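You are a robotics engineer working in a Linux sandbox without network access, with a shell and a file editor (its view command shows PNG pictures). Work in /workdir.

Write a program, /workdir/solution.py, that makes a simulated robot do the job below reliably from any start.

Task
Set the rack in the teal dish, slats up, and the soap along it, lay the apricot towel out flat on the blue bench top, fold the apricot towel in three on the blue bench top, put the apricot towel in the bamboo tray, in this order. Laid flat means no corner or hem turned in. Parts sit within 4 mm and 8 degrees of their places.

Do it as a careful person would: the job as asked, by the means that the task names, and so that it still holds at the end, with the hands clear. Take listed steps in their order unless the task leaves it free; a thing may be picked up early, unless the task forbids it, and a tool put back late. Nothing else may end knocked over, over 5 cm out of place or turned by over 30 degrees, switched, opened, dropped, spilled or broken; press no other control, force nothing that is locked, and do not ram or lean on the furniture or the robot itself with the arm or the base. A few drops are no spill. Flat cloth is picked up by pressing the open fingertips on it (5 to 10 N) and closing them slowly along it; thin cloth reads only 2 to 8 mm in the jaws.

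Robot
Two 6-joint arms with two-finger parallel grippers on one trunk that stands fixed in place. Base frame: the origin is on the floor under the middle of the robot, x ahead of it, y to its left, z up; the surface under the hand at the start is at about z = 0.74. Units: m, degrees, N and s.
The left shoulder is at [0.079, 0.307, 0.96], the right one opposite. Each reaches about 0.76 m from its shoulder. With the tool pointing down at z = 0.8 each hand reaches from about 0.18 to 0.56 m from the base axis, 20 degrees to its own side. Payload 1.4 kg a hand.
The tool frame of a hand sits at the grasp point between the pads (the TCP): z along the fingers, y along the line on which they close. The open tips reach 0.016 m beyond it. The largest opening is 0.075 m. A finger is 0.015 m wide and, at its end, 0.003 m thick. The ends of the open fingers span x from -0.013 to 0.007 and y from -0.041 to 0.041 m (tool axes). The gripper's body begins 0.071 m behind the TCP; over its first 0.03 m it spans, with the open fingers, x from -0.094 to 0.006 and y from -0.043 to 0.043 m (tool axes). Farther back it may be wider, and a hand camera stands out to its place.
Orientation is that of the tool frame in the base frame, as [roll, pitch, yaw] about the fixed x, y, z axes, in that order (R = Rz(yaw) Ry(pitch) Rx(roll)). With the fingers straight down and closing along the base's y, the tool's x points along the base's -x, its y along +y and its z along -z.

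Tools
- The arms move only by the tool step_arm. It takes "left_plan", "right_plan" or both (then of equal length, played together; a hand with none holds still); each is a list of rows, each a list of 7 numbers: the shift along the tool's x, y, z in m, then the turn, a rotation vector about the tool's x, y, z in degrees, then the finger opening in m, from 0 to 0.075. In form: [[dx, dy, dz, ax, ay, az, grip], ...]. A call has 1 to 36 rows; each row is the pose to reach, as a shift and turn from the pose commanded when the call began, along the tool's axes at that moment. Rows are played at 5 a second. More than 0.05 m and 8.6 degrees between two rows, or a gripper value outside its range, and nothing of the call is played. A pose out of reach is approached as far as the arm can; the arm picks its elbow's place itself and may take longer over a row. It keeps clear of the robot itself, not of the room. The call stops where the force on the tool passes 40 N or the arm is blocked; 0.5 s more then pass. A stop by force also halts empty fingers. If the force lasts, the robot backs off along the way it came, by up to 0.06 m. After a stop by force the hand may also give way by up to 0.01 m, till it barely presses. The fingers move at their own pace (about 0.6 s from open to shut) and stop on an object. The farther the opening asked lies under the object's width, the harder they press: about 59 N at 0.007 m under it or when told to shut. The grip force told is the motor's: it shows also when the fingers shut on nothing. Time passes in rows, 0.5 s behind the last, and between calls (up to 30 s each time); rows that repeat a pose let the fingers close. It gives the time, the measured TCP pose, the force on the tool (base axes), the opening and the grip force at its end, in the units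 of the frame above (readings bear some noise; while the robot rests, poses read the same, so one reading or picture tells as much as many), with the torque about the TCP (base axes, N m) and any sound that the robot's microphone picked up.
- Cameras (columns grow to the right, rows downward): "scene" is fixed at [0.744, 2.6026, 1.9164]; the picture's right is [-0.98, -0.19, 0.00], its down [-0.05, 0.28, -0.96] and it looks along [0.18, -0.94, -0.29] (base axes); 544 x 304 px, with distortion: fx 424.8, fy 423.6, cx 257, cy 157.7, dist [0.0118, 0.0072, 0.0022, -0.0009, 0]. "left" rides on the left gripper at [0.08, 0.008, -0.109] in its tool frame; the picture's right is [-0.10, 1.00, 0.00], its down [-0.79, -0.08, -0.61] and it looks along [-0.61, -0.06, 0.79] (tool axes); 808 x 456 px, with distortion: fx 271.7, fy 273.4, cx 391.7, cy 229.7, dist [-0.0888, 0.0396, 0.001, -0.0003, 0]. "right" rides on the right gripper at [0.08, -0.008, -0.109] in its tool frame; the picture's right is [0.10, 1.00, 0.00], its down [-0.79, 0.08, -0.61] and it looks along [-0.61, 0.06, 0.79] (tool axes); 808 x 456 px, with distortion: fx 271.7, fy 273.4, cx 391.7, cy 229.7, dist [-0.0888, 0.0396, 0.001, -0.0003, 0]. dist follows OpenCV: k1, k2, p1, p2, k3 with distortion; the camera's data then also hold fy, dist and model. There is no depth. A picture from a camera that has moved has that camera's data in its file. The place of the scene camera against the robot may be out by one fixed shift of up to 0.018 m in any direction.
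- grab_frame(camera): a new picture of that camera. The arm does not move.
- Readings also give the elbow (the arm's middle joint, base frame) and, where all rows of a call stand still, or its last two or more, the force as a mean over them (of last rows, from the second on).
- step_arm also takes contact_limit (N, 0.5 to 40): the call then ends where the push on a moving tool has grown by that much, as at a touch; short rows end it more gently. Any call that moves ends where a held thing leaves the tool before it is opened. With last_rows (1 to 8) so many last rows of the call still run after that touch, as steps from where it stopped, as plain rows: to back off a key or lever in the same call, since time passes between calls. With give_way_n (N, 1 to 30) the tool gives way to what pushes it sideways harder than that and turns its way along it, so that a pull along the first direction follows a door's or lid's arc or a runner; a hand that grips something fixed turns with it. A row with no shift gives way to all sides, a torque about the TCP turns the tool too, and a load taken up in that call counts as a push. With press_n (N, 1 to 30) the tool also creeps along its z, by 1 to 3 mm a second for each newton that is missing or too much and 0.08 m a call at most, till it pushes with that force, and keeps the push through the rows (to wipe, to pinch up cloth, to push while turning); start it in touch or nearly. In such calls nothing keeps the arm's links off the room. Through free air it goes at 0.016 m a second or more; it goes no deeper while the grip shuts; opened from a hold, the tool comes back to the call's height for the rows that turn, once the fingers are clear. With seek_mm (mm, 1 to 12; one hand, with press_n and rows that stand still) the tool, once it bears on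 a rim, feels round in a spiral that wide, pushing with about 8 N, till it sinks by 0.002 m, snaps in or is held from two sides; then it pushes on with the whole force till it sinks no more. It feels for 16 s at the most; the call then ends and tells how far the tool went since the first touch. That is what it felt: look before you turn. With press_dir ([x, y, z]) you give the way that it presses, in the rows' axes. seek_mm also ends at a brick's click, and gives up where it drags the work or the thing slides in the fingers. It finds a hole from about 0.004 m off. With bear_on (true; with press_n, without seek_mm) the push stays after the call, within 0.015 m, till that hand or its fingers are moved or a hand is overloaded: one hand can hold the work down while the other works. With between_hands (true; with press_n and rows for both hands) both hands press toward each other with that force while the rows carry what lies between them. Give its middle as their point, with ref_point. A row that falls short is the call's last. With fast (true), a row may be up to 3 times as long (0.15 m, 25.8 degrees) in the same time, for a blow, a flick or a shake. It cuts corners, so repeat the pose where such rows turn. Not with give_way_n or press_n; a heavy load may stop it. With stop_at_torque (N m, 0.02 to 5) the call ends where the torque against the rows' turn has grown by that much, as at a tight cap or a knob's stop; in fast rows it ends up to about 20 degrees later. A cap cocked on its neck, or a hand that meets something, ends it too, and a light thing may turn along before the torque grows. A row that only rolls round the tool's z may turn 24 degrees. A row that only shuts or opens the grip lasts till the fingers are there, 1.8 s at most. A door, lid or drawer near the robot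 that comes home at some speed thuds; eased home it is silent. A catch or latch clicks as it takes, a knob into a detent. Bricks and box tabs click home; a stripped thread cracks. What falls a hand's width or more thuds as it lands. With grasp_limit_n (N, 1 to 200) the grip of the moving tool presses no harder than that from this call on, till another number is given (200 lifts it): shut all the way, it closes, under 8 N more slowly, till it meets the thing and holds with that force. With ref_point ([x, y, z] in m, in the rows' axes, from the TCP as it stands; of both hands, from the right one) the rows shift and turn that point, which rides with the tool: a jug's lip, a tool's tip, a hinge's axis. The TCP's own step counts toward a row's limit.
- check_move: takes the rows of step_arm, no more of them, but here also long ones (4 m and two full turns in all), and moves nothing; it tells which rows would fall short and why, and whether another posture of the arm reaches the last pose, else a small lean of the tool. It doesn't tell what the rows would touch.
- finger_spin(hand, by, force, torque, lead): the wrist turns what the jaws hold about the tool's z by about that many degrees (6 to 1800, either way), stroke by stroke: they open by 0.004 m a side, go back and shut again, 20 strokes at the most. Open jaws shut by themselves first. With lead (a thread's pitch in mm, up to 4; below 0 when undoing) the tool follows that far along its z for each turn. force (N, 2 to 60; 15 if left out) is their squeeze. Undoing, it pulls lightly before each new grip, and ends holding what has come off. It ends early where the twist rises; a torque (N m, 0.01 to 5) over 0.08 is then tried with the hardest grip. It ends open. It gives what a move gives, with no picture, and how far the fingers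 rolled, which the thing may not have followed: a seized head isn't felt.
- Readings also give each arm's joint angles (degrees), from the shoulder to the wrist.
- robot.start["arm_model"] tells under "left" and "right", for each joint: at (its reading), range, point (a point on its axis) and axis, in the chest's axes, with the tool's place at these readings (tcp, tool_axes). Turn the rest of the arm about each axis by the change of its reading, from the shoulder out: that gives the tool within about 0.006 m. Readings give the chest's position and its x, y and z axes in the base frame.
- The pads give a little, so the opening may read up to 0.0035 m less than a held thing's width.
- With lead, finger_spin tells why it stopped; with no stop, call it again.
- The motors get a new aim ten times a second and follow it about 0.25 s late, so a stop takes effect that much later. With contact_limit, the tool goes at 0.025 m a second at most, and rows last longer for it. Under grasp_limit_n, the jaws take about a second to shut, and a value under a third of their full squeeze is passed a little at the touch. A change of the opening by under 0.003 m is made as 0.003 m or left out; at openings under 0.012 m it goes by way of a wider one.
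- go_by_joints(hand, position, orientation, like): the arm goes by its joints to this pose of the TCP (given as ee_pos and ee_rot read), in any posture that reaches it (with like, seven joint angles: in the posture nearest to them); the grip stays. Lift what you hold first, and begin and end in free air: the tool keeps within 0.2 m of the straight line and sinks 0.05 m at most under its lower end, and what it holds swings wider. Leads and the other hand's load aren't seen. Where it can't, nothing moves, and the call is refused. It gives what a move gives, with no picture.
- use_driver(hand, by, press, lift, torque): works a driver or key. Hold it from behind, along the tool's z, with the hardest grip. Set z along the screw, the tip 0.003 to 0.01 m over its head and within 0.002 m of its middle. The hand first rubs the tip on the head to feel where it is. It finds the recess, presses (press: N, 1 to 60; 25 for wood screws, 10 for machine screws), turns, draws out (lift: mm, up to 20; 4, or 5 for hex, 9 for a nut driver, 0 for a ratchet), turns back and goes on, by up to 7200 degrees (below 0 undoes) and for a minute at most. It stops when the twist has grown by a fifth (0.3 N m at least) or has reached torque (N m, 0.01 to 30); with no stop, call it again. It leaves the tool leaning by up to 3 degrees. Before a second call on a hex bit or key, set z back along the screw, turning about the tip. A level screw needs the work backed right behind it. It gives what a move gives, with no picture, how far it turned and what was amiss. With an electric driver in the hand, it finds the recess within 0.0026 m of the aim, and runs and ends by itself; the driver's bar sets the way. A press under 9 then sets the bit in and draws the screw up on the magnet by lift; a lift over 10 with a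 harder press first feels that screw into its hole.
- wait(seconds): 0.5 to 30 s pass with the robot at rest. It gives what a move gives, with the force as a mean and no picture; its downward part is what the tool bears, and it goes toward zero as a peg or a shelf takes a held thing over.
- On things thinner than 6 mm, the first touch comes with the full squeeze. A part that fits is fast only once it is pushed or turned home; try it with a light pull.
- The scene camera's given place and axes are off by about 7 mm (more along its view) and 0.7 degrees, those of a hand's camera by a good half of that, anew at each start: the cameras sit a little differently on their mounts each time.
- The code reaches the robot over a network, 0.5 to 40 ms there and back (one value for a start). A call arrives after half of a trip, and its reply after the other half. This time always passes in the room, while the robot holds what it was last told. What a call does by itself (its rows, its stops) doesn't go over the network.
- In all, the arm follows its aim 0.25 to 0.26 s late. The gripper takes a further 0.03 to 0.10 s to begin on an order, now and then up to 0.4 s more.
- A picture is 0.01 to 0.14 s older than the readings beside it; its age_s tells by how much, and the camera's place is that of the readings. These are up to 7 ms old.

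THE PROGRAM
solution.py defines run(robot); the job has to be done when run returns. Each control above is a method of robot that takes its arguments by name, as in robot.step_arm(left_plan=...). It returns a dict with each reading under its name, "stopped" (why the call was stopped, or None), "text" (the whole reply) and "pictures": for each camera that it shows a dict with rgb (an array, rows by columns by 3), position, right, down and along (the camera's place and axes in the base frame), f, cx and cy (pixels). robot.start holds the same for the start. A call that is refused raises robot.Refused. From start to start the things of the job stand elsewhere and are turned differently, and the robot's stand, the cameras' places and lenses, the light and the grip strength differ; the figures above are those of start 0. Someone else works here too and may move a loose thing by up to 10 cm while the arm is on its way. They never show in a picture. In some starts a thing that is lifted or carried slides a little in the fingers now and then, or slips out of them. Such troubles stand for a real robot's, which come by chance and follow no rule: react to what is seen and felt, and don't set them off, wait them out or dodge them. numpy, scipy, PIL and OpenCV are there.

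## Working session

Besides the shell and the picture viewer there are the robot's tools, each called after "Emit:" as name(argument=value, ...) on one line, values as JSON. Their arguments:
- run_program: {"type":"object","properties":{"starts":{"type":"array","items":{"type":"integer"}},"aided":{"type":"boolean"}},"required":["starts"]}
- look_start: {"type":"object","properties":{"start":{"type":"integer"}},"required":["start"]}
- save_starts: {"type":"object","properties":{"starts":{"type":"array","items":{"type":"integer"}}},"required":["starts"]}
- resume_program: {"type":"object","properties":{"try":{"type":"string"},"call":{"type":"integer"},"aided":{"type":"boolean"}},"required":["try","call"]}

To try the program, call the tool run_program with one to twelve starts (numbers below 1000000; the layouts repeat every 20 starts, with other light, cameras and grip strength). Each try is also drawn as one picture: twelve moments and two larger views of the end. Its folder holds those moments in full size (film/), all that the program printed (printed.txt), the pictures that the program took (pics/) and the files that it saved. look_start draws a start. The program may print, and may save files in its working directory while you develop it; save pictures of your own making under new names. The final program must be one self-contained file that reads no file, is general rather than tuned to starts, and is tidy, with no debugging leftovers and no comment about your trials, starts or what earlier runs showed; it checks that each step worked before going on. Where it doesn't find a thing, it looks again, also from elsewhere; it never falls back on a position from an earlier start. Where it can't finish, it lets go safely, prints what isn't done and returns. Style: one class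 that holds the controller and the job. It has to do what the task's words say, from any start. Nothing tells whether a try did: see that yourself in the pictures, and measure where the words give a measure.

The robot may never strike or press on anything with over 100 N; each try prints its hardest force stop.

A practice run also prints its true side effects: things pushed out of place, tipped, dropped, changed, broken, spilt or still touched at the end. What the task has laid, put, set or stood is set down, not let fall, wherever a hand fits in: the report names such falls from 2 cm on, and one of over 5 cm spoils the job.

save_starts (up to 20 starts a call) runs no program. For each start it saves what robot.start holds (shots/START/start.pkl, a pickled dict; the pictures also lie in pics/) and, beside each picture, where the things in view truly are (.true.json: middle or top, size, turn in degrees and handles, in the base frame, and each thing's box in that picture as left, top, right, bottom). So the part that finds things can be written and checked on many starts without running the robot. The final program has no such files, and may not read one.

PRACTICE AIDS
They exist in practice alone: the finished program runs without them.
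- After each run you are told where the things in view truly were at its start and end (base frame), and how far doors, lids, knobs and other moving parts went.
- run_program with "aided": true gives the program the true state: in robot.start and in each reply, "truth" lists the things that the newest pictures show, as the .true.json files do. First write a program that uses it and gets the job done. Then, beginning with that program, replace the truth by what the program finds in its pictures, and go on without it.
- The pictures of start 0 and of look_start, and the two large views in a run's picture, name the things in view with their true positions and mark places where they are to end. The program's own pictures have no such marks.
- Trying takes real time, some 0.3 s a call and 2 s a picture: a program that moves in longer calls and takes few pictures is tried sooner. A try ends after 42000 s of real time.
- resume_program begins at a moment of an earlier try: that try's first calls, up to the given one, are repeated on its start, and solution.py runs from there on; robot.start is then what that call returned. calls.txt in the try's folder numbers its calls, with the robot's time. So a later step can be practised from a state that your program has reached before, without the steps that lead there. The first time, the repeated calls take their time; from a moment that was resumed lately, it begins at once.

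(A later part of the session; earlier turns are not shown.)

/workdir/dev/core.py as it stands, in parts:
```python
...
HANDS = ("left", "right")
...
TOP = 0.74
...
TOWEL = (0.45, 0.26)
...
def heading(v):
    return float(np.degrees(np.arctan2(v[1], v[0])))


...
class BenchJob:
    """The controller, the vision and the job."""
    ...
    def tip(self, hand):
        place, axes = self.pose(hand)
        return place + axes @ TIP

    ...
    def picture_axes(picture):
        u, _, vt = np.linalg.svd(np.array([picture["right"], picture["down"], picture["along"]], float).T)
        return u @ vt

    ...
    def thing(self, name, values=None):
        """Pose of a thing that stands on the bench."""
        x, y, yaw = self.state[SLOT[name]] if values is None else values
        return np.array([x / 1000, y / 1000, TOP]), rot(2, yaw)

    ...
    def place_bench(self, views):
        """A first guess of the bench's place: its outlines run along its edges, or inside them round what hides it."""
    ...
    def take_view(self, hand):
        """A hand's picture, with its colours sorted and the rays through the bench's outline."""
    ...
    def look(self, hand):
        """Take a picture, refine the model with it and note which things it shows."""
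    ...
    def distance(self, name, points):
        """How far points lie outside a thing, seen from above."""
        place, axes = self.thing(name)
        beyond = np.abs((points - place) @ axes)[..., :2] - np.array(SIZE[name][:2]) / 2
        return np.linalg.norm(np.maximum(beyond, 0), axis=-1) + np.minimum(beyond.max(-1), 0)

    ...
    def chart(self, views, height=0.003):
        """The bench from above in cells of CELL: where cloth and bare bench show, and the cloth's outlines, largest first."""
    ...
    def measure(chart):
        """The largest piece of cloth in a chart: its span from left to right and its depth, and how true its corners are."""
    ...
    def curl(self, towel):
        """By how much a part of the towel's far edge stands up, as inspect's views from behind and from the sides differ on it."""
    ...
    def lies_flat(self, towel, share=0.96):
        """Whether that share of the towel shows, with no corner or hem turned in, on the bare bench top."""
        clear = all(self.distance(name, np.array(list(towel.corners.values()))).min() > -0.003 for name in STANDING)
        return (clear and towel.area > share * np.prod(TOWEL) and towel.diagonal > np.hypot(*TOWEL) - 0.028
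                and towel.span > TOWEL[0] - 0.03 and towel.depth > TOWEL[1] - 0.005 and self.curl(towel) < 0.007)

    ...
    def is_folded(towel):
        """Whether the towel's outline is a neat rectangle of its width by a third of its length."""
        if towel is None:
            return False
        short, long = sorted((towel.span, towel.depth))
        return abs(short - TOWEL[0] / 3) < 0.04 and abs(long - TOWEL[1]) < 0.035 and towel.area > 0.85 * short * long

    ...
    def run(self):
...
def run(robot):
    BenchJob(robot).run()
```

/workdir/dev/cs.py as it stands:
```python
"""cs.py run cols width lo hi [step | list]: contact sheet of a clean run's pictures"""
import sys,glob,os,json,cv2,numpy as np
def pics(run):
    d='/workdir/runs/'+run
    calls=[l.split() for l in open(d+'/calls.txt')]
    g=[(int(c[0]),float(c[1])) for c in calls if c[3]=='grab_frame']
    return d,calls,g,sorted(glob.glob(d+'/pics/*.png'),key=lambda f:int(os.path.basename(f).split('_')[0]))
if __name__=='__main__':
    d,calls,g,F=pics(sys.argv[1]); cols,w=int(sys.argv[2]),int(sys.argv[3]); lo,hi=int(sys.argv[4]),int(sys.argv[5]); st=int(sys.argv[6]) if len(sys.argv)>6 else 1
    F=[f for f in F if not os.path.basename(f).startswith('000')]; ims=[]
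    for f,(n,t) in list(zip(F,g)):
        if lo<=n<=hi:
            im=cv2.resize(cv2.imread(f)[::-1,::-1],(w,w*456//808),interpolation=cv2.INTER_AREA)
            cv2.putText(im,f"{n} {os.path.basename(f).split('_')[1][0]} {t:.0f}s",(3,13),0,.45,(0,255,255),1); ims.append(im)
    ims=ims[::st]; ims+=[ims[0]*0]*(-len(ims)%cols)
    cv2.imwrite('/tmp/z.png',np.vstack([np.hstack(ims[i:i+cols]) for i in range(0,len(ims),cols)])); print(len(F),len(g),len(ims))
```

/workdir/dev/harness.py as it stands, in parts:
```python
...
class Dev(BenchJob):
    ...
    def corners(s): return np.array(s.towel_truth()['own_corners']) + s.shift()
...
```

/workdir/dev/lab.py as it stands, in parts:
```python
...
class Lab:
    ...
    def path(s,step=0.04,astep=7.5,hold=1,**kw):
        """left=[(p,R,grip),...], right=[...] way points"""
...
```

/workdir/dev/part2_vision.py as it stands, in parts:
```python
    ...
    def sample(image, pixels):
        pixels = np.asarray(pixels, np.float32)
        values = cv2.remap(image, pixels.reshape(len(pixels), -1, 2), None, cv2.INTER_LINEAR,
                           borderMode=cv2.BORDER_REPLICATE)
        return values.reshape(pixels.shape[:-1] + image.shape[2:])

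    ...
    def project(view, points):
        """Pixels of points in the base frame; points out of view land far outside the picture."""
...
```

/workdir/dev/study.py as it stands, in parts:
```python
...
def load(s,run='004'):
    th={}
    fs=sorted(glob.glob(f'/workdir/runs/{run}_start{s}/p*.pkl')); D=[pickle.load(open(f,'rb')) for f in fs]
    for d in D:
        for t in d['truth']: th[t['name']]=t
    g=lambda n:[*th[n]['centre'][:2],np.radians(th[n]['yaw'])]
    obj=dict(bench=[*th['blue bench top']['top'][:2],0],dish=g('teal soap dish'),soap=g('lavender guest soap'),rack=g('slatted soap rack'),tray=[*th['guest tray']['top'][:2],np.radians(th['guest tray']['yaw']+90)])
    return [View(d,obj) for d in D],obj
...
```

View /tmp/z.png

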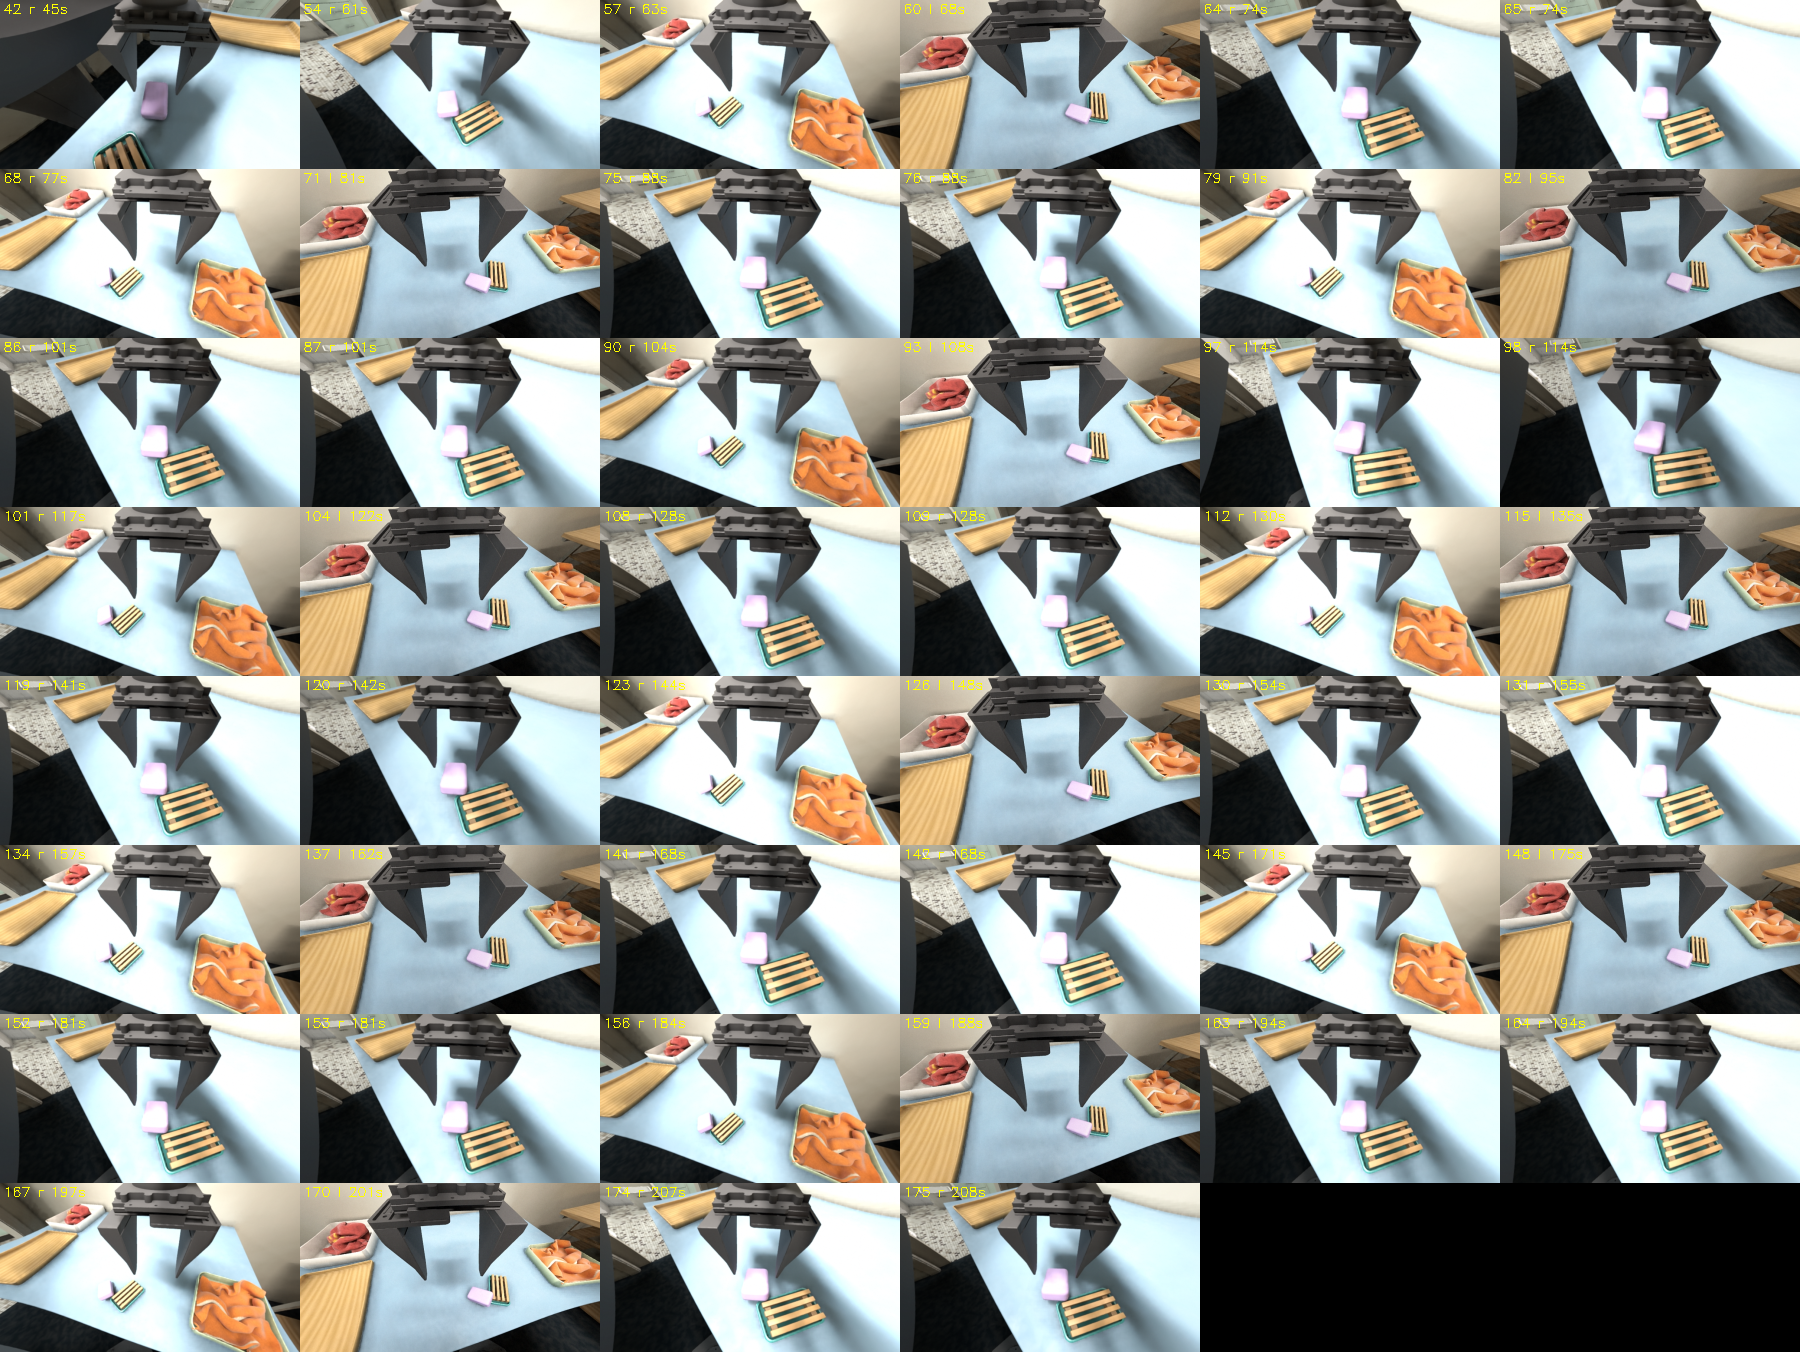

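```bash
cd /workdir/dev; python3 cs.py 042_start519 8 240 60 400
```

```text
266 266 96
```

View /tmp/z.png

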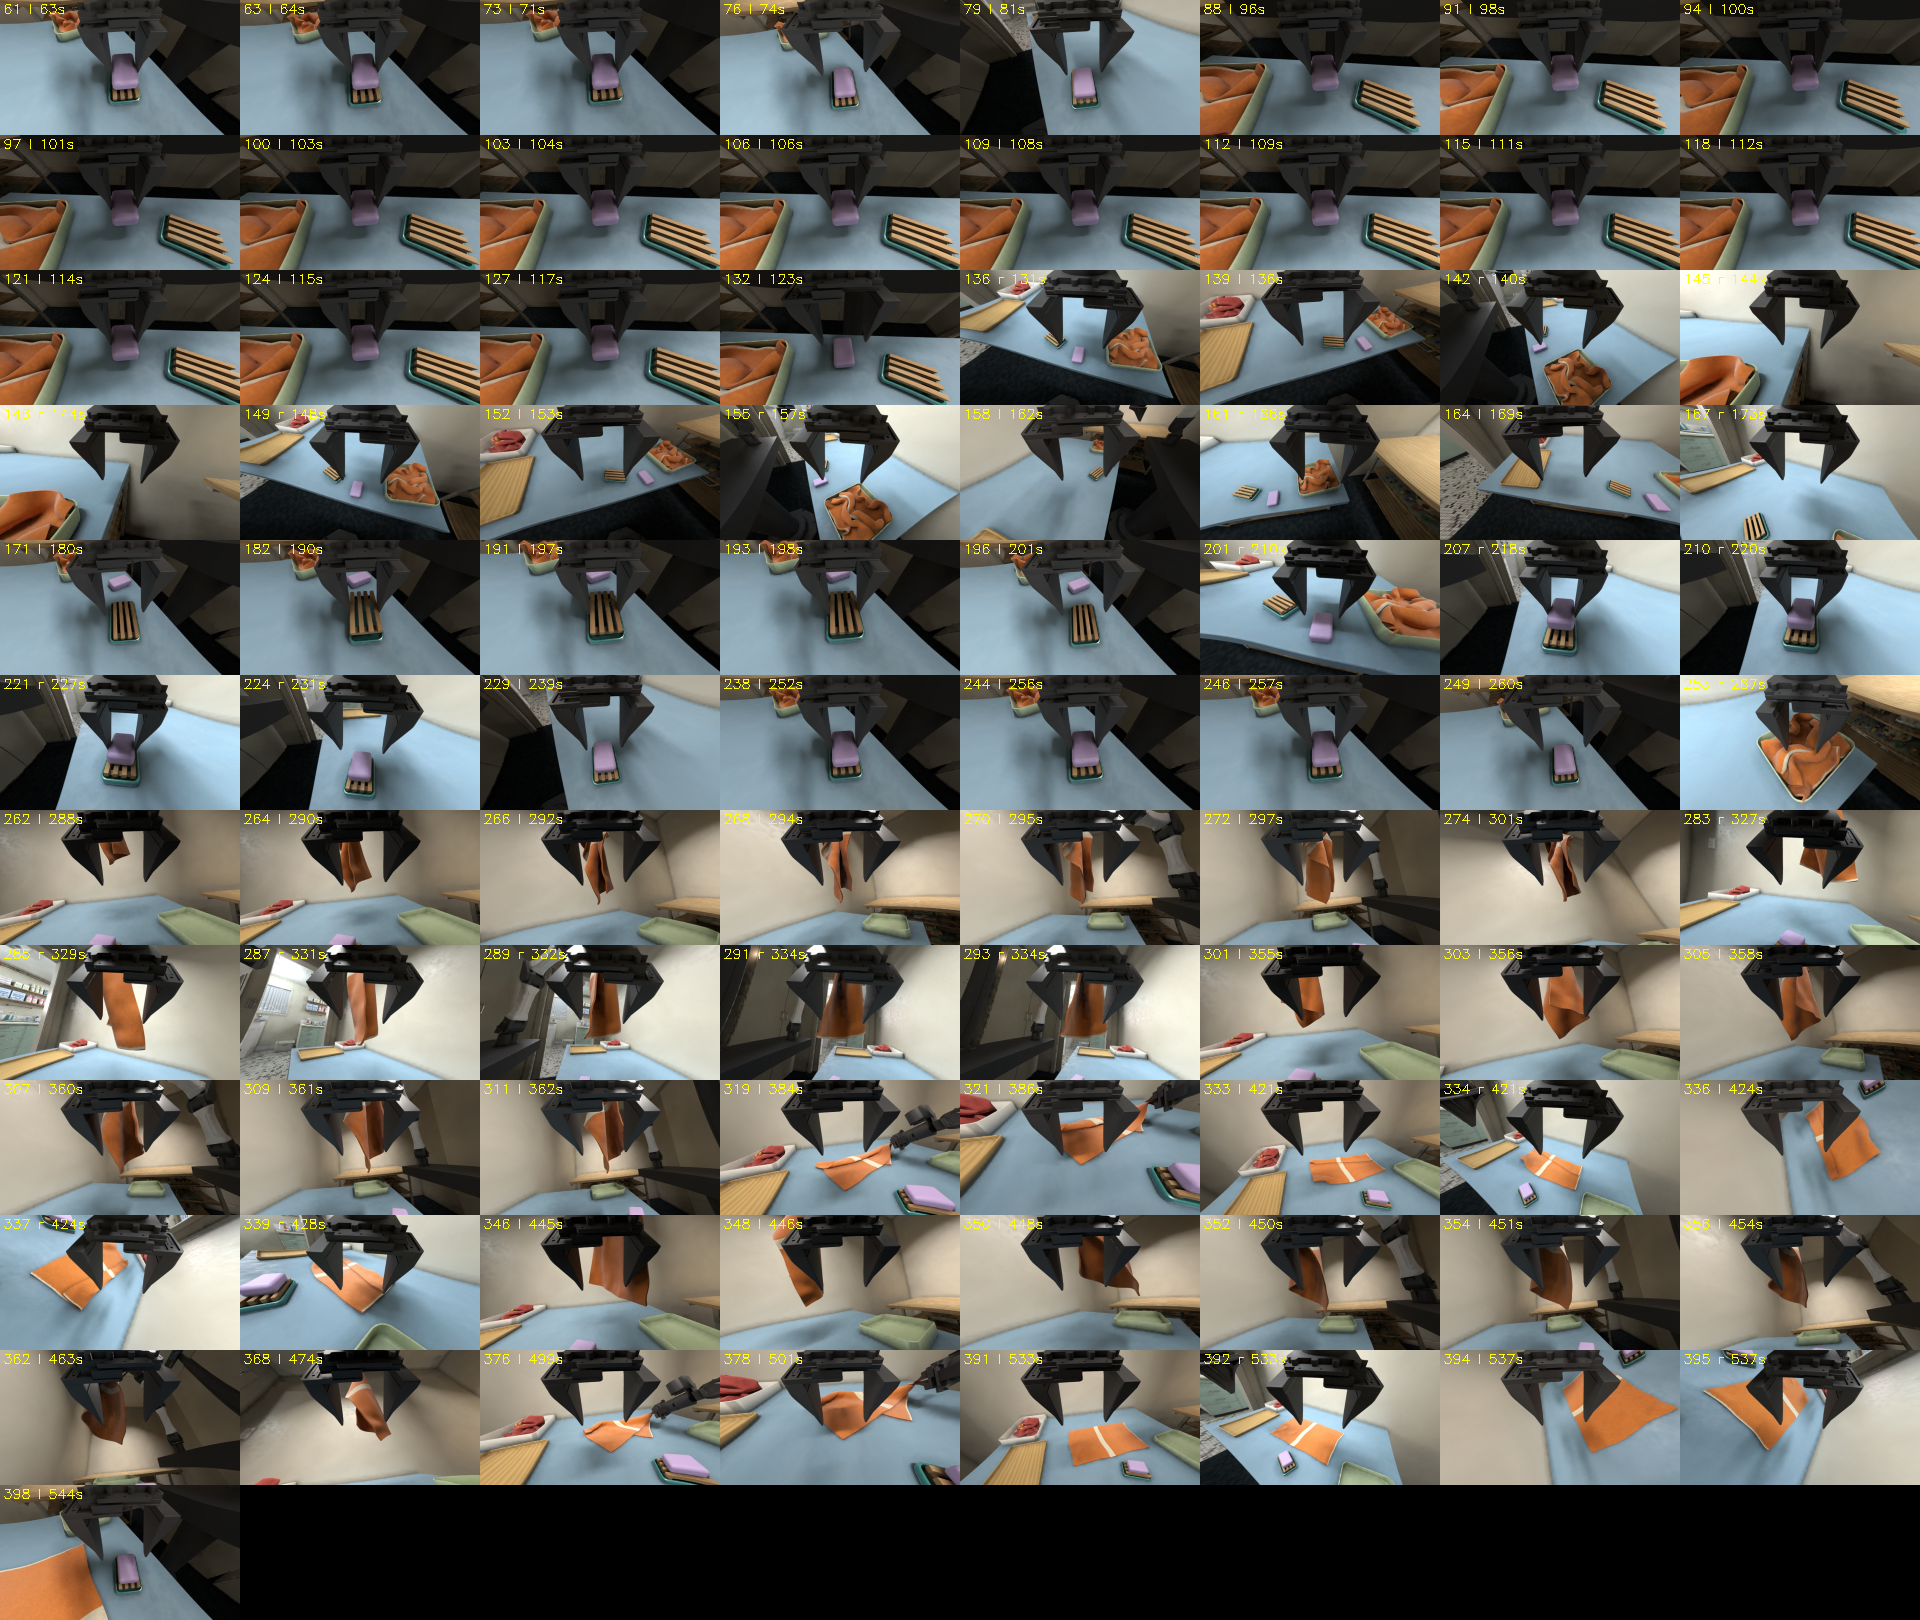

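```bash
cd /workdir/dev; python3 cs.py 042_start519 9 216 399 720
```

```text
266 266 90
```

View /tmp/z.png

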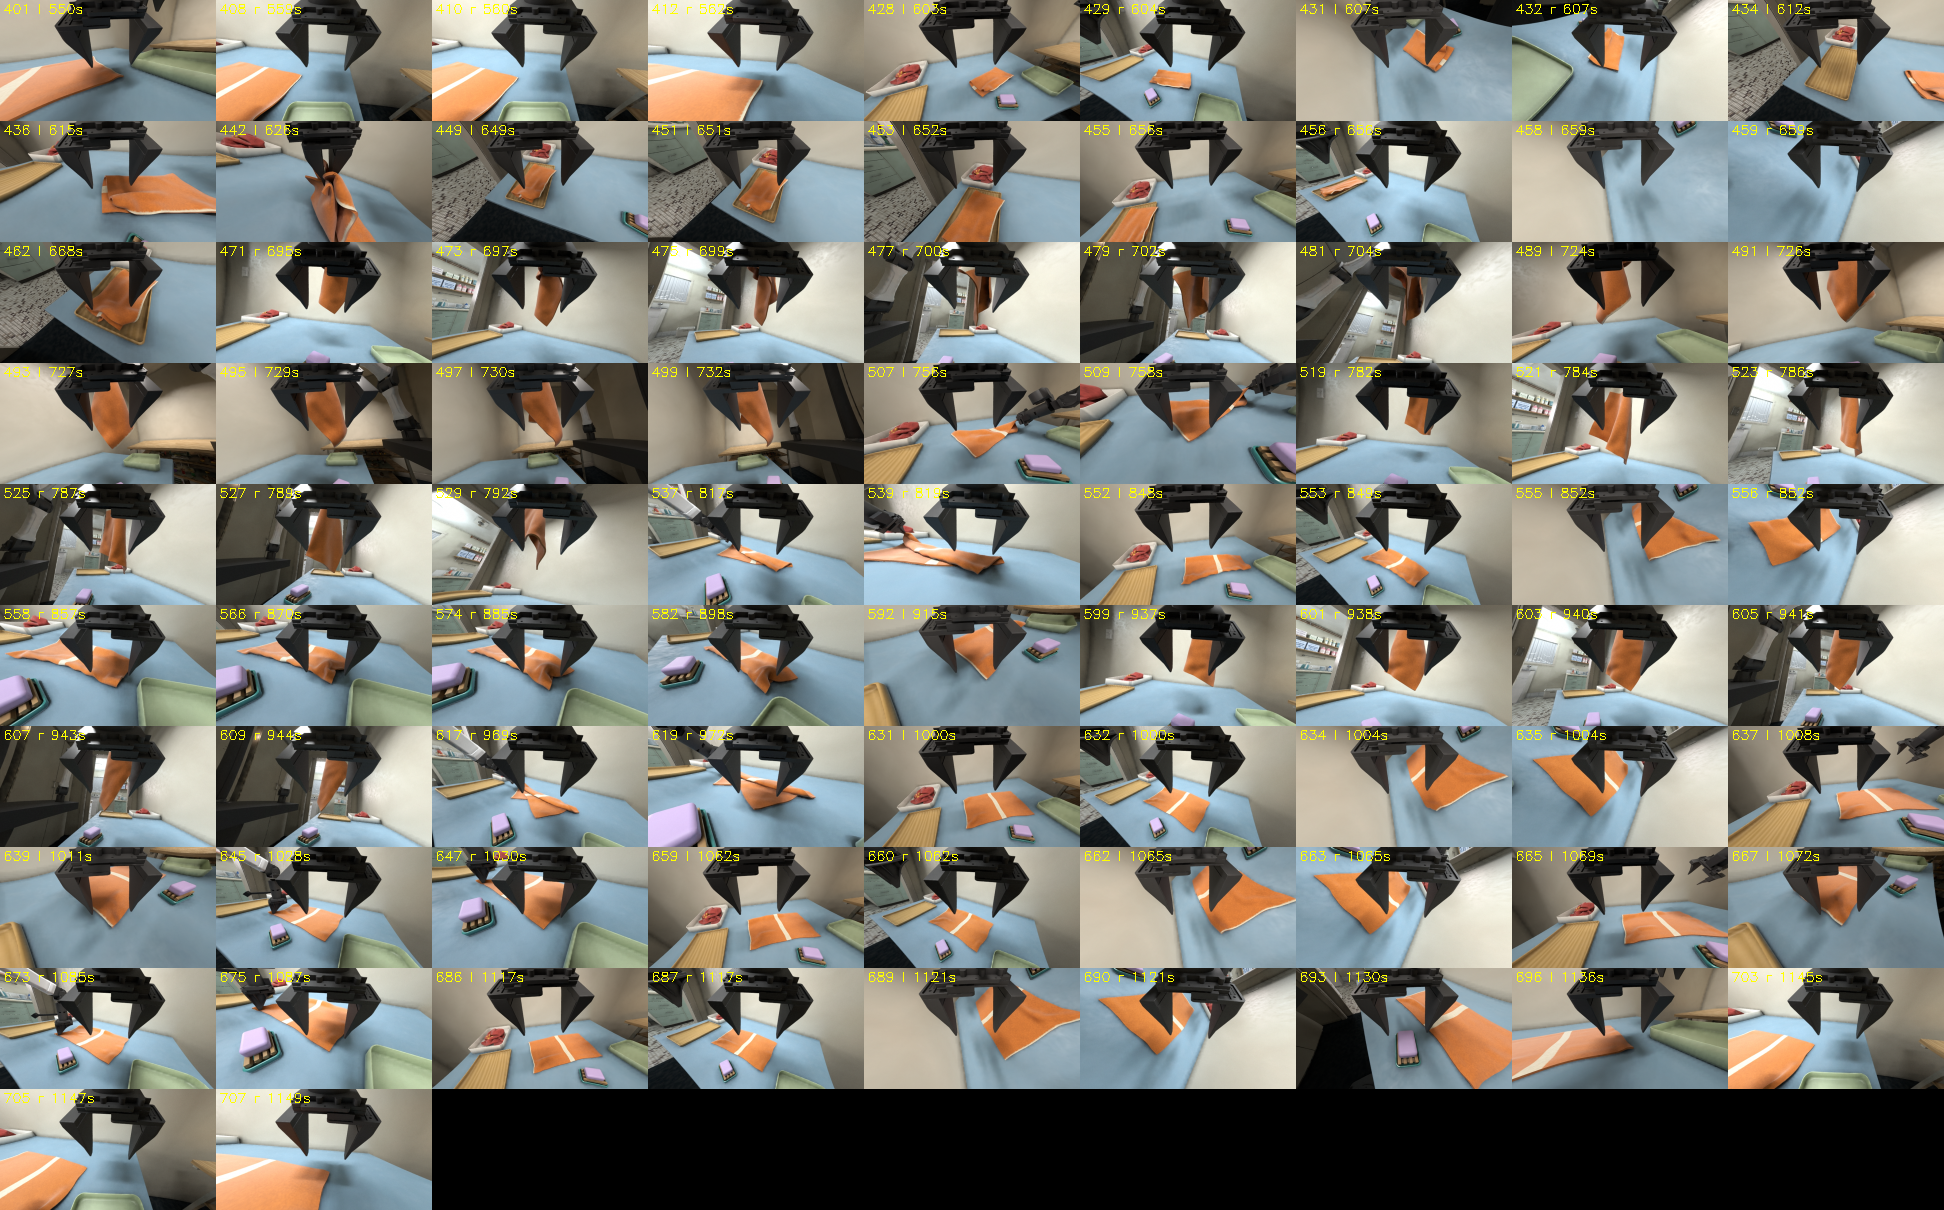

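Emit:
save_starts(starts=[508,509,510,511,512,513,514,515,516,517,518,519])

```text
shots/508: start.pkl, pics/000_scene.true.json, pics/000_right.true.json, pics/000_left.true.json
shots/509: start.pkl, pics/000_scene.true.json, pics/000_right.true.json, pics/000_left.true.json
shots/510: start.pkl, pics/000_scene.true.json, pics/000_right.true.json, pics/000_left.true.json
shots/511: start.pkl, pics/000_scene.true.json, pics/000_right.true.json, pics/000_left.true.json
shots/512: start.pkl, pics/000_scene.true.json, pics/000_right.true.json, pics/000_left.true.json
shots/513: start.pkl, pics/000_scene.true.json, pics/000_right.true.json, pics/000_left.true.json
shots/514: start.pkl, pics/000_scene.true.json, pics/000_right.true.json, pics/000_left.true.json
shots/515: start.pkl, pics/000_scene.true.json, pics/000_right.true.json, pics/000_left.true.json
shots/516: start.pkl, pics/000_scene.true.json, pics/000_right.true.json, pics/000_left.true.json
shots/517: start.pkl, pics/000_scene.true.json, pics/000_right.true.json, pics/000_left.true.json
shots/518: start.pkl, pics/000_scene.true.json, pics/000_right.true.json, pics/000_left.true.json
shots/519: start.pkl, pics/000_scene.true.json, pics/000_right.true.json, pics/000_left.true.json
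```

```bash
cd /workdir/dev; cat > rp.py <<'E'
"""vision-only replay of a clean run: writes p*.pkl like the harness does, so that relook.load works"""
import sys,pickle,json,glob,os
sys.path.insert(0,'/workdir/dev')
from core import *
from cs import pics
from multiprocessing import Pool
class R:
    def grab_frame(s,camera): return {'pictures':{camera:s.pic}}
def go(run):
    d,calls,g,F=pics(run); F=[f for f in F if not os.path.basename(f).startswith('000')]
    r=R(); r.start=pickle.load(open('/workdir/shots/%s/start.pkl'%run.split('start')[1],'rb')); r.start.pop('truth',None); J=BenchJob(r)
    def feed(f):
        h=os.path.basename(f)[:-4].split('_')[1]; p=json.load(open(f[:-3]+'json')); p['rgb']=cv2.imread(f)[...,::-1].copy(); r.pic=p
        A=J.picture_axes(p)@J.mount[h][1].T
        J.reading[h+'_ee_pos']=np.array(p['position'])-A@J.mount[h][0]; J.reading[h+'_ee_rot']=Rotation.from_matrix(A).as_euler('xyz',degrees=True); return h
    J.place_bench([J.take_view(feed(f)) for f in F[:2]])
    for i,f in enumerate(F[2:]):
        h=feed(f); n=int(os.path.basename(f).split('_')[0])
        if i==6: J.on_bench-={'rack','soap'}; J.tips_known=set(HANDS)
        if 'basket' in J.on_bench and i>6 and 'basket' in J.found and np.linalg.norm((J.tip(h)-J.thing('basket')[0])[:2])<.06 and J.tip(h)[2]<.85 and h=='right': last=True
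        else: last=False
        before={k:pickle.loads(pickle.dumps(v)) for k,v in J.__dict__.items() if k not in('robot','reading')}
        before['reading']={k:v for k,v in J.reading.items() if k not in('pictures','text')}
        J.look(h)
        if last: J.on_bench.discard('basket')
        pickle.dump(dict(pic=r.pic,cam=h,job=before,truth={}),open(f'{d}/p{n:03d}_{h}.pkl','wb'))
    return run,J.thing('dish')[0].round(3),J.thing('tray')[0].round(3)
if __name__=='__main__':
    for x in Pool(2).imap(go,[os.path.basename(d) for d in sorted(glob.glob('/workdir/runs/'+sys.argv[1]))]): print(*x,flush=True)
E
sleep 20; ls ../shots | tail -3; export PYTHONPATH=$PYTHONPATH:.; time python3 rp.py '042_*'
```

```text
7
8
9
042_start508 [ 0.409 -0.125  0.74 ] [0.53  0.363 0.74 ]
042_start509 [ 0.347 -0.137  0.74 ] [0.468 0.362 0.74 ]
042_start510 [ 0.375 -0.03   0.74 ] [0.46  0.471 0.74 ]
042_start511 [0.424 0.084 0.74 ] [0.52  0.627 0.74 ]
042_start512 [ 0.349 -0.027  0.74 ] [0.429 0.501 0.74 ]
042_start513 [0.445 0.02  0.74 ] [0.508 0.504 0.74 ]
042_start514 [ 0.267 -0.088  0.74 ] [0.371 0.472 0.74 ]
042_start515 [ 0.446 -0.114  0.74 ] [0.523 0.382 0.74 ]
042_start516 [0.419 0.074 0.74 ] [0.505 0.532 0.74 ]
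042_start517 [ 0.352 -0.069  0.74 ] [0.476 0.461 0.74 ]
042_start518 [ 0.373 -0.097  0.74 ] [0.489 0.394 0.74 ]
042_start519 [0.441 0.048 0.74 ] [0.539 0.553 0.74 ]
real	1m37.482s
user	2m37.071s
sys	0m15.783s
```

```bash
cd /workdir/dev; cat > tl.py <<'E'
"""tl.py glob: timeline of inspections of clean runs, with top views -> /tmp/tl_RUN_n.png"""
from relook import *
from cs import pics
import os
from multiprocessing import Pool
def top(J,views,mid,h,half=(.19,.28),res=.002):
    X,Y=np.meshgrid(mid[0]+np.arange(half[0],-half[0],-res),mid[1]+np.arange(half[1],-half[1],-res),indexing='ij')
    P=np.c_[X.ravel(),Y.ravel(),np.full(X.size,TOP+h)]; out=np.zeros((X.size,3)); best=np.zeros(X.size)
    for v in views:
        px=J.project(v,P).reshape(*X.shape,2); c=J.sample(v.relative,px).reshape(-1,3)*[140,165,185]
        ok=((px>2)&(px<[805,453])).all(2).ravel()&(J.sample(v.mask['gripper'].astype(np.float32),px).ravel()<.5)
        w=ok*np.linalg.norm(P-v.place,axis=1)**-3; out[w>best]=c[w>best]; best=np.maximum(best,w)
    return out.reshape(*X.shape,3).clip(0,255).astype(np.uint8)
def go(run):
    d,calls,g,F=pics(run); T=dict(g); H={int(os.path.basename(f)[:-4].split('_')[0]):os.path.basename(f)[:-4].split('_')[1][0] for f in F}; out=[]; ims=[]
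    for n in sorted(T):
        if n<15: continue
        if [H.get(n+k) for k in (0,1,3,4)]==list('lrlr'):
            L=[load(run,n+k) for k in (0,1,3,4)]; J=L[-1][0]; V=[l[1] for l in L]; w=J.measure(J.chart(V)); 
            if w is None: out.append(f'{n} {T[n]:.0f}s none'); continue
            fl=J.lies_flat(w,.94); f=J.measure(J.chart(V,.012)) if w.area<.06 else None
            s=f'{n} {T[n]:.0f}s '+('span %.3f depth %.3f fill %.2f folded %s'%(f.span,f.depth,f.area/f.span/f.depth,J.is_folded(f)) if f else 'share %.3f span %.3f depth %.3f diag %.3f curl %.3f flat %s'%(w.area/np.prod(TOWEL),w.span,w.depth,w.diagonal,J.curl(w),fl))
            out.append(s); im=top(J,V,w.middle,.012 if f else .003); tag=('F+' if J.is_folded(f) else 'F-') if f else '%.3f%s'%(w.area/np.prod(TOWEL),'+' if fl else '-')
        elif [H.get(n+k) for k in (0,2,4)]==list('lll') and n+6 not in T:
            L=[load(run,n+k) for k in (0,2,4)]; J=L[-1][0]; V=[l[1] for l in L]
            if V[0].tool[0][1]<.25 or V[0].tool[0][2]<.9: continue
            f=J.measure(J.chart(V,.018))
            if f is None: out.append(f'{n} tray none'); continue
            o=max(J.distance('tray',c) for c in f.corners.values())
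            out.append(f'{n} {T[n]:.0f}s TRAY span %.3f depth %.3f fill %.2f folded %s out %.3f'%(f.span,f.depth,f.area/f.span/f.depth,J.is_folded(f),o)); im=top(J,V,J.thing('tray')[0],.018); tag='T+' if J.is_folded(f) and o<.008 else 'T-'
        else: continue
        im=np.ascontiguousarray(im[...,::-1]); cv2.putText(im,f'{run[-3:]} {n} {T[n]:.0f}s {tag}',(3,13),0,.45,(0,0,0),3); cv2.putText(im,f'{run[-3:]} {n} {T[n]:.0f}s {tag}',(3,13),0,.45,(0,255,255),1); ims.append(im[:190,:280])
    return run,out,ims
if __name__=='__main__':
    A=[]
    for run,out,ims in Pool(2).imap(go,[os.path.basename(d) for d in sorted(glob.glob('/workdir/runs/'+sys.argv[1]))]):
        print(run); print('\n'.join('   '+o for o in out)); A+=ims
    for k in range(0,len(A),49):
        ims=A[k:k+49]; ims+=[ims[0]*0]*(-len(ims)%7); cv2.imwrite(f'/tmp/z{k//49}.png',np.vstack([np.hstack(ims[i:i+7]) for i in range(0,len(ims),7)]))
E
export PYTHONPATH=$PYTHONPATH:.; time python3 tl.py '042_*'
```

```text
042_start508
   357 606s share 0.975 span 0.429 depth 0.273 diag 0.498 curl 0.001 flat True
   394 678s span 0.307 depth 0.157 fill 0.95 folded False
   400 685s span 0.305 depth 0.156 fill 0.95 folded False
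042_start509

042_start510

042_start511
   521 822s span 0.308 depth 0.155 fill 0.93 folded False
   673 1114s span 0.304 depth 0.156 fill 0.95 folded False
   774 1313s share 0.995 span 0.440 depth 0.270 diag 0.509 curl 0.004 flat True
   814 1390s span 0.301 depth 0.154 fill 0.95 folded False
   820 1396s span 0.301 depth 0.155 fill 0.95 folded False
042_start512

042_start513
   428 712s share 0.992 span 0.440 depth 0.269 diag 0.511 curl 0.001 flat True
042_start514
   429 760s span 0.288 depth 0.155 fill 0.95 folded True
042_start515
   252 312s span 0.396 depth 0.157 fill 0.75 folded False
   408 597s share 0.973 span 0.438 depth 0.274 diag 0.500 curl 0.002 flat True
   430 641s TRAY span 0.185 depth 0.155 fill 0.95 folded False out 0.295
042_start516
   257 387s share 0.939 span 0.436 depth 0.260 diag 0.490 curl 0.010 flat False
   288 445s share 1.003 span 0.442 depth 0.280 diag 0.506 curl 0.002 flat True
   576 988s span 0.431 depth 0.175 fill 0.73 folded False
042_start517
   387 649s span 0.318 depth 0.166 fill 0.94 folded False
   393 657s span 0.320 depth 0.165 fill 0.94 folded False
   452 784s span 0.439 depth 0.155 fill 0.80 folded False
042_start518

042_start519
   689 1121s share 0.973 span 0.432 depth 0.280 diag 0.477 curl 0.004 flat False
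   746 1238s share 0.971 span 0.438 depth 0.273 diag 0.502 curl 0.001 flat True
   806 1357s TRAY span 0.168 depth 0.296 fill 0.93 folded False out -0.009
   808 1360s TRAY span 0.174 depth 0.294 fill 0.92 folded True out -0.010
real	0m26.862s
user	0m49.315s
sys	0m0.873s
```

```bash
cd /workdir/dev; export PYTHONPATH=$PYTHONPATH:.; python3 - <<'E'
from cs import *
d,c,g,F=pics('042_start519'); print([(a[0],os.path.basename(f)[:-4]) for a,f in zip(g,F[3:])][::12])
E
python3 - <<'E'
import re
s=open('/workdir/dev/tl.py').read()
s=s.replace("""H={int(os.path.basename(f)[:-4].split('_')[0]):os.path.basename(f)[:-4].split('_')[1][0] for f in F}""","""H={a[0]:os.path.basename(f)[:-4].split('_')[1][0] for a,f in zip(g,F[3:])}""")
open('/workdir/dev/tl.py','w').write(s)
s=open('/workdir/dev/rp.py').read()
s=s.replace("n=int(os.path.basename(f).split('_')[0])","n=g[i+2][0]")
open('/workdir/dev/rp.py','w').write(s)
E
rm ../runs/042_*/p[0-9]*.pkl; python3 rp.py '042_*' >/dev/null; python3 tl.py '042_*'
```

```text
[(2, '002_left'), (42, '048_right'), (100, '117_left'), (139, '160_left'), (182, '209_left'), (246, '278_left'), (287, '324_right'), (333, '374_left'), (368, '411_left'), (428, '476_left'), (458, '508_left'), (495, '547_left'), (539, '593_right'), (603, '659_right'), (645, '703_right'), (689, '749_left'), (731, '792_left'), (769, '831_right'), (806, '869_right'), (848, '913_left'), (879, '944_right'), (922, '988_left'), (964, '1031_right')]
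042_start508
   173 240s span 0.404 depth 0.145 fill 0.73 folded False
   210 314s span 0.384 depth 0.154 fill 0.78 folded False
   264 424s share 0.989 span 0.438 depth 0.272 diag 0.476 curl 0.001 flat False
   313 528s share 0.975 span 0.429 depth 0.273 diag 0.498 curl 0.001 flat True
   348 595s span 0.307 depth 0.157 fill 0.95 folded False
   351 598s span 0.305 depth 0.156 fill 0.96 folded False
   354 602s span 0.305 depth 0.156 fill 0.95 folded False
   478 838s share 0.991 span 0.434 depth 0.284 diag 0.505 curl 0.004 flat True
   495 863s TRAY span 0.353 depth 0.171 fill 0.79 folded False out 0.470
   515 906s span 0.287 depth 0.162 fill 0.95 folded True
042_start509
   209 308s span 0.433 depth 0.134 fill 0.85 folded False
   230 344s span 0.413 depth 0.145 fill 0.82 folded False
   291 454s span 0.440 depth 0.175 fill 0.71 folded False
   338 550s share 0.983 span 0.436 depth 0.270 diag 0.507 curl 0.000 flat True
   373 614s span 0.281 depth 0.154 fill 0.97 folded True
042_start510
   160 204s span 0.430 depth 0.164 fill 0.81 folded False
   207 306s share 0.986 span 0.434 depth 0.281 diag 0.506 curl 0.003 flat True
   241 371s span 0.283 depth 0.148 fill 0.96 folded True
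042_start511
   351 503s share 0.619 span 0.426 depth 0.208 diag 0.442 curl 0.011 flat False
   398 600s share 0.878 span 0.423 depth 0.258 diag 0.463 curl 0.007 flat False
   425 655s share 1.000 span 0.446 depth 0.268 diag 0.513 curl 0.002 flat True
   464 728s span 0.309 depth 0.154 fill 0.93 folded False
   467 732s span 0.309 depth 0.155 fill 0.92 folded False
   470 736s span 0.308 depth 0.155 fill 0.93 folded False
   579 935s share 1.003 span 0.437 depth 0.273 diag 0.504 curl 0.004 flat True
   616 1006s span 0.304 depth 0.156 fill 0.95 folded False
   619 1010s span 0.304 depth 0.156 fill 0.95 folded False
   622 1014s span 0.302 depth 0.160 fill 0.93 folded False
   669 1110s share 0.751 span 0.395 depth 0.268 diag 0.346 curl 0.004 flat False
   714 1209s share 0.995 span 0.440 depth 0.270 diag 0.509 curl 0.004 flat True
   753 1282s span 0.301 depth 0.154 fill 0.95 folded False
   756 1285s span 0.302 depth 0.153 fill 0.95 folded False
   759 1289s span 0.301 depth 0.155 fill 0.95 folded False
   959 1647s share 0.542 span 0.361 depth 0.262 diag 0.393 curl 0.005 flat False
042_start512

042_start513
   176 237s span 0.386 depth 0.235 fill 0.65 folded False
   241 368s span 0.420 depth 0.170 fill 0.72 folded False
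   307 479s share 0.524 span 0.419 depth 0.181 diag 0.437 curl 0.004 flat False
   353 570s share 0.943 span 0.430 depth 0.268 diag 0.489 curl 0.002 flat False
   381 630s share 0.992 span 0.440 depth 0.269 diag 0.511 curl 0.001 flat True
   422 703s span 0.298 depth 0.158 fill 0.95 folded False
   445 750s TRAY span 0.155 depth 0.273 fill 0.95 folded True out -0.001
042_start514
   172 255s span 0.409 depth 0.141 fill 0.87 folded False
   218 342s span 0.404 depth 0.129 fill 0.87 folded False
   345 602s share 0.988 span 0.432 depth 0.284 diag 0.499 curl 0.003 flat True
   381 669s span 0.288 depth 0.155 fill 0.95 folded True
   404 715s TRAY span 0.166 depth 0.294 fill 0.92 folded True out -0.002
   408 720s span 0.188 depth 0.304 fill 0.88 folded False
   508 904s span 0.398 depth 0.190 fill 0.70 folded False
   578 1047s share 0.940 span 0.423 depth 0.276 diag 0.467 curl 0.010 flat False
   605 1106s share 0.923 span 0.420 depth 0.280 diag 0.458 curl 0.002 flat False
   666 1228s share 0.973 span 0.427 depth 0.285 diag 0.495 curl 0.001 flat True
   699 1292s span 0.277 depth 0.168 fill 0.93 folded True
042_start515
   218 248s span 0.396 depth 0.157 fill 0.75 folded False
   264 340s span 0.385 depth 0.233 fill 0.64 folded False
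   310 426s share 0.916 span 0.433 depth 0.263 diag 0.475 curl 0.003 flat False
   361 518s share 0.973 span 0.438 depth 0.274 diag 0.500 curl 0.002 flat True
   382 546s TRAY span 0.185 depth 0.155 fill 0.95 folded False out 0.295
   402 589s span 0.289 depth 0.161 fill 0.95 folded True
042_start516
   176 227s span 0.432 depth 0.141 fill 0.86 folded False
   222 323s share 0.939 span 0.436 depth 0.260 diag 0.490 curl 0.010 flat False
   250 376s share 1.003 span 0.442 depth 0.280 diag 0.506 curl 0.002 flat True
   287 445s span 0.301 depth 0.156 fill 0.93 folded False
   290 449s span 0.300 depth 0.156 fill 0.93 folded False
   293 453s span 0.299 depth 0.161 fill 0.93 folded False
   379 616s share 0.537 span 0.423 depth 0.194 diag 0.418 curl 0.003 flat False
   523 870s span 0.431 depth 0.175 fill 0.73 folded False
   569 977s share 0.979 span 0.433 depth 0.271 diag 0.505 curl 0.001 flat True
   608 1047s span 0.290 depth 0.160 fill 0.94 folded True
   632 1097s TRAY span 0.180 depth 0.293 fill 0.88 folded True out -0.000
042_start517
   216 332s share 0.711 span 0.389 depth 0.227 diag 0.416 curl 0.017 flat False
   300 496s share 0.978 span 0.429 depth 0.270 diag 0.499 curl 0.004 flat True
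   343 578s span 0.318 depth 0.166 fill 0.94 folded False
   346 581s span 0.316 depth 0.166 fill 0.94 folded False
   349 585s span 0.320 depth 0.165 fill 0.94 folded False
   405 685s span 0.439 depth 0.155 fill 0.80 folded False
   452 784s share 0.916 span 0.415 depth 0.271 diag 0.459 curl 0.001 flat False
   479 835s share 0.956 span 0.423 depth 0.270 diag 0.498 curl 0.004 flat True
   506 891s share 0.958 span 0.427 depth 0.269 diag 0.501 curl 0.002 flat True
   533 947s share 0.961 span 0.425 depth 0.270 diag 0.494 curl 0.003 flat True
   567 1011s span 0.289 depth 0.170 fill 0.94 folded True
042_start518
   204 273s share 0.659 span 0.396 depth 0.220 diag 0.395 curl 0.007 flat False
   249 369s share 0.980 span 0.430 depth 0.270 diag 0.506 curl 0.003 flat True
   283 434s span 0.287 depth 0.157 fill 0.97 folded True
042_start519
   333 421s share 0.755 span 0.446 depth 0.215 diag 0.448 curl 0.005 flat False
   391 533s share 0.990 span 0.438 depth 0.268 diag 0.503 curl 0.003 flat True
   428 603s span 0.287 depth 0.159 fill 0.95 folded True
   451 651s TRAY span 0.165 depth 0.278 fill 0.94 folded True out 0.008
   455 656s span 0.180 depth 0.280 fill 0.91 folded True
   552 848s share 0.631 span 0.423 depth 0.203 diag 0.447 curl 0.002 flat False
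   631 1000s share 0.973 span 0.432 depth 0.280 diag 0.477 curl 0.004 flat False
   659 1062s share 0.934 span 0.433 depth 0.266 diag 0.486 curl 0.005 flat False
   686 1117s share 0.971 span 0.438 depth 0.273 diag 0.502 curl 0.001 flat True
   723 1190s span 0.288 depth 0.165 fill 0.94 folded True
   746 1238s TRAY span 0.174 depth 0.294 fill 0.92 folded True out -0.010
   750 1243s span 0.200 depth 0.295 fill 0.91 folded False
   805 1357s share 0.534 span 0.419 depth 0.186 diag 0.428 curl 0.004 flat False
   873 1493s span 0.438 depth 0.148 fill 0.88 folded False
   948 1624s share 0.908 span 0.431 depth 0.252 diag 0.497 curl 0.002 flat False
```

```bash
cd /workdir/dev; export PYTHONPATH=$PYTHONPATH:.; cat > /tmp/v1.py <<'E'
from tl import *
L=[('508',348),('508',515),('509',373),('510',241),('511',464),('511',616),('511',753),('513',422),('514',381),('514',699),('515',402),('516',287),('516',608),('517',343),('517',567),('518',283),('519',428),('519',723)]
ims=[]
for r,n in L:
    Q=[load('042_start'+r,n+k) for k in (0,1,3,4)]; J=Q[-1][0]; V=[q[1] for q in Q]; f=J.measure(J.chart(V,.012))
    im=np.ascontiguousarray(top(J,V[:2] if 0 else V,f.middle,.012,(.13,.19),.001)[...,::-1]); cv2.putText(im,f'{r} {n} {f.span:.3f} {f.depth:.3f} yaw {heading(f.ahead):.0f} {f.middle[:2].round(2).tolist()}',(3,13),0,.45,(0,0,0),1); ims.append(im[:260,:380])
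ims+=[ims[0]*0]*(-len(ims)%5); cv2.imwrite('/tmp/z.png',np.vstack([np.hstack(ims[i:i+5]) for i in range(0,len(ims),5)]))
E
python3 /tmp/v1.py
```

```text
(no output)
```

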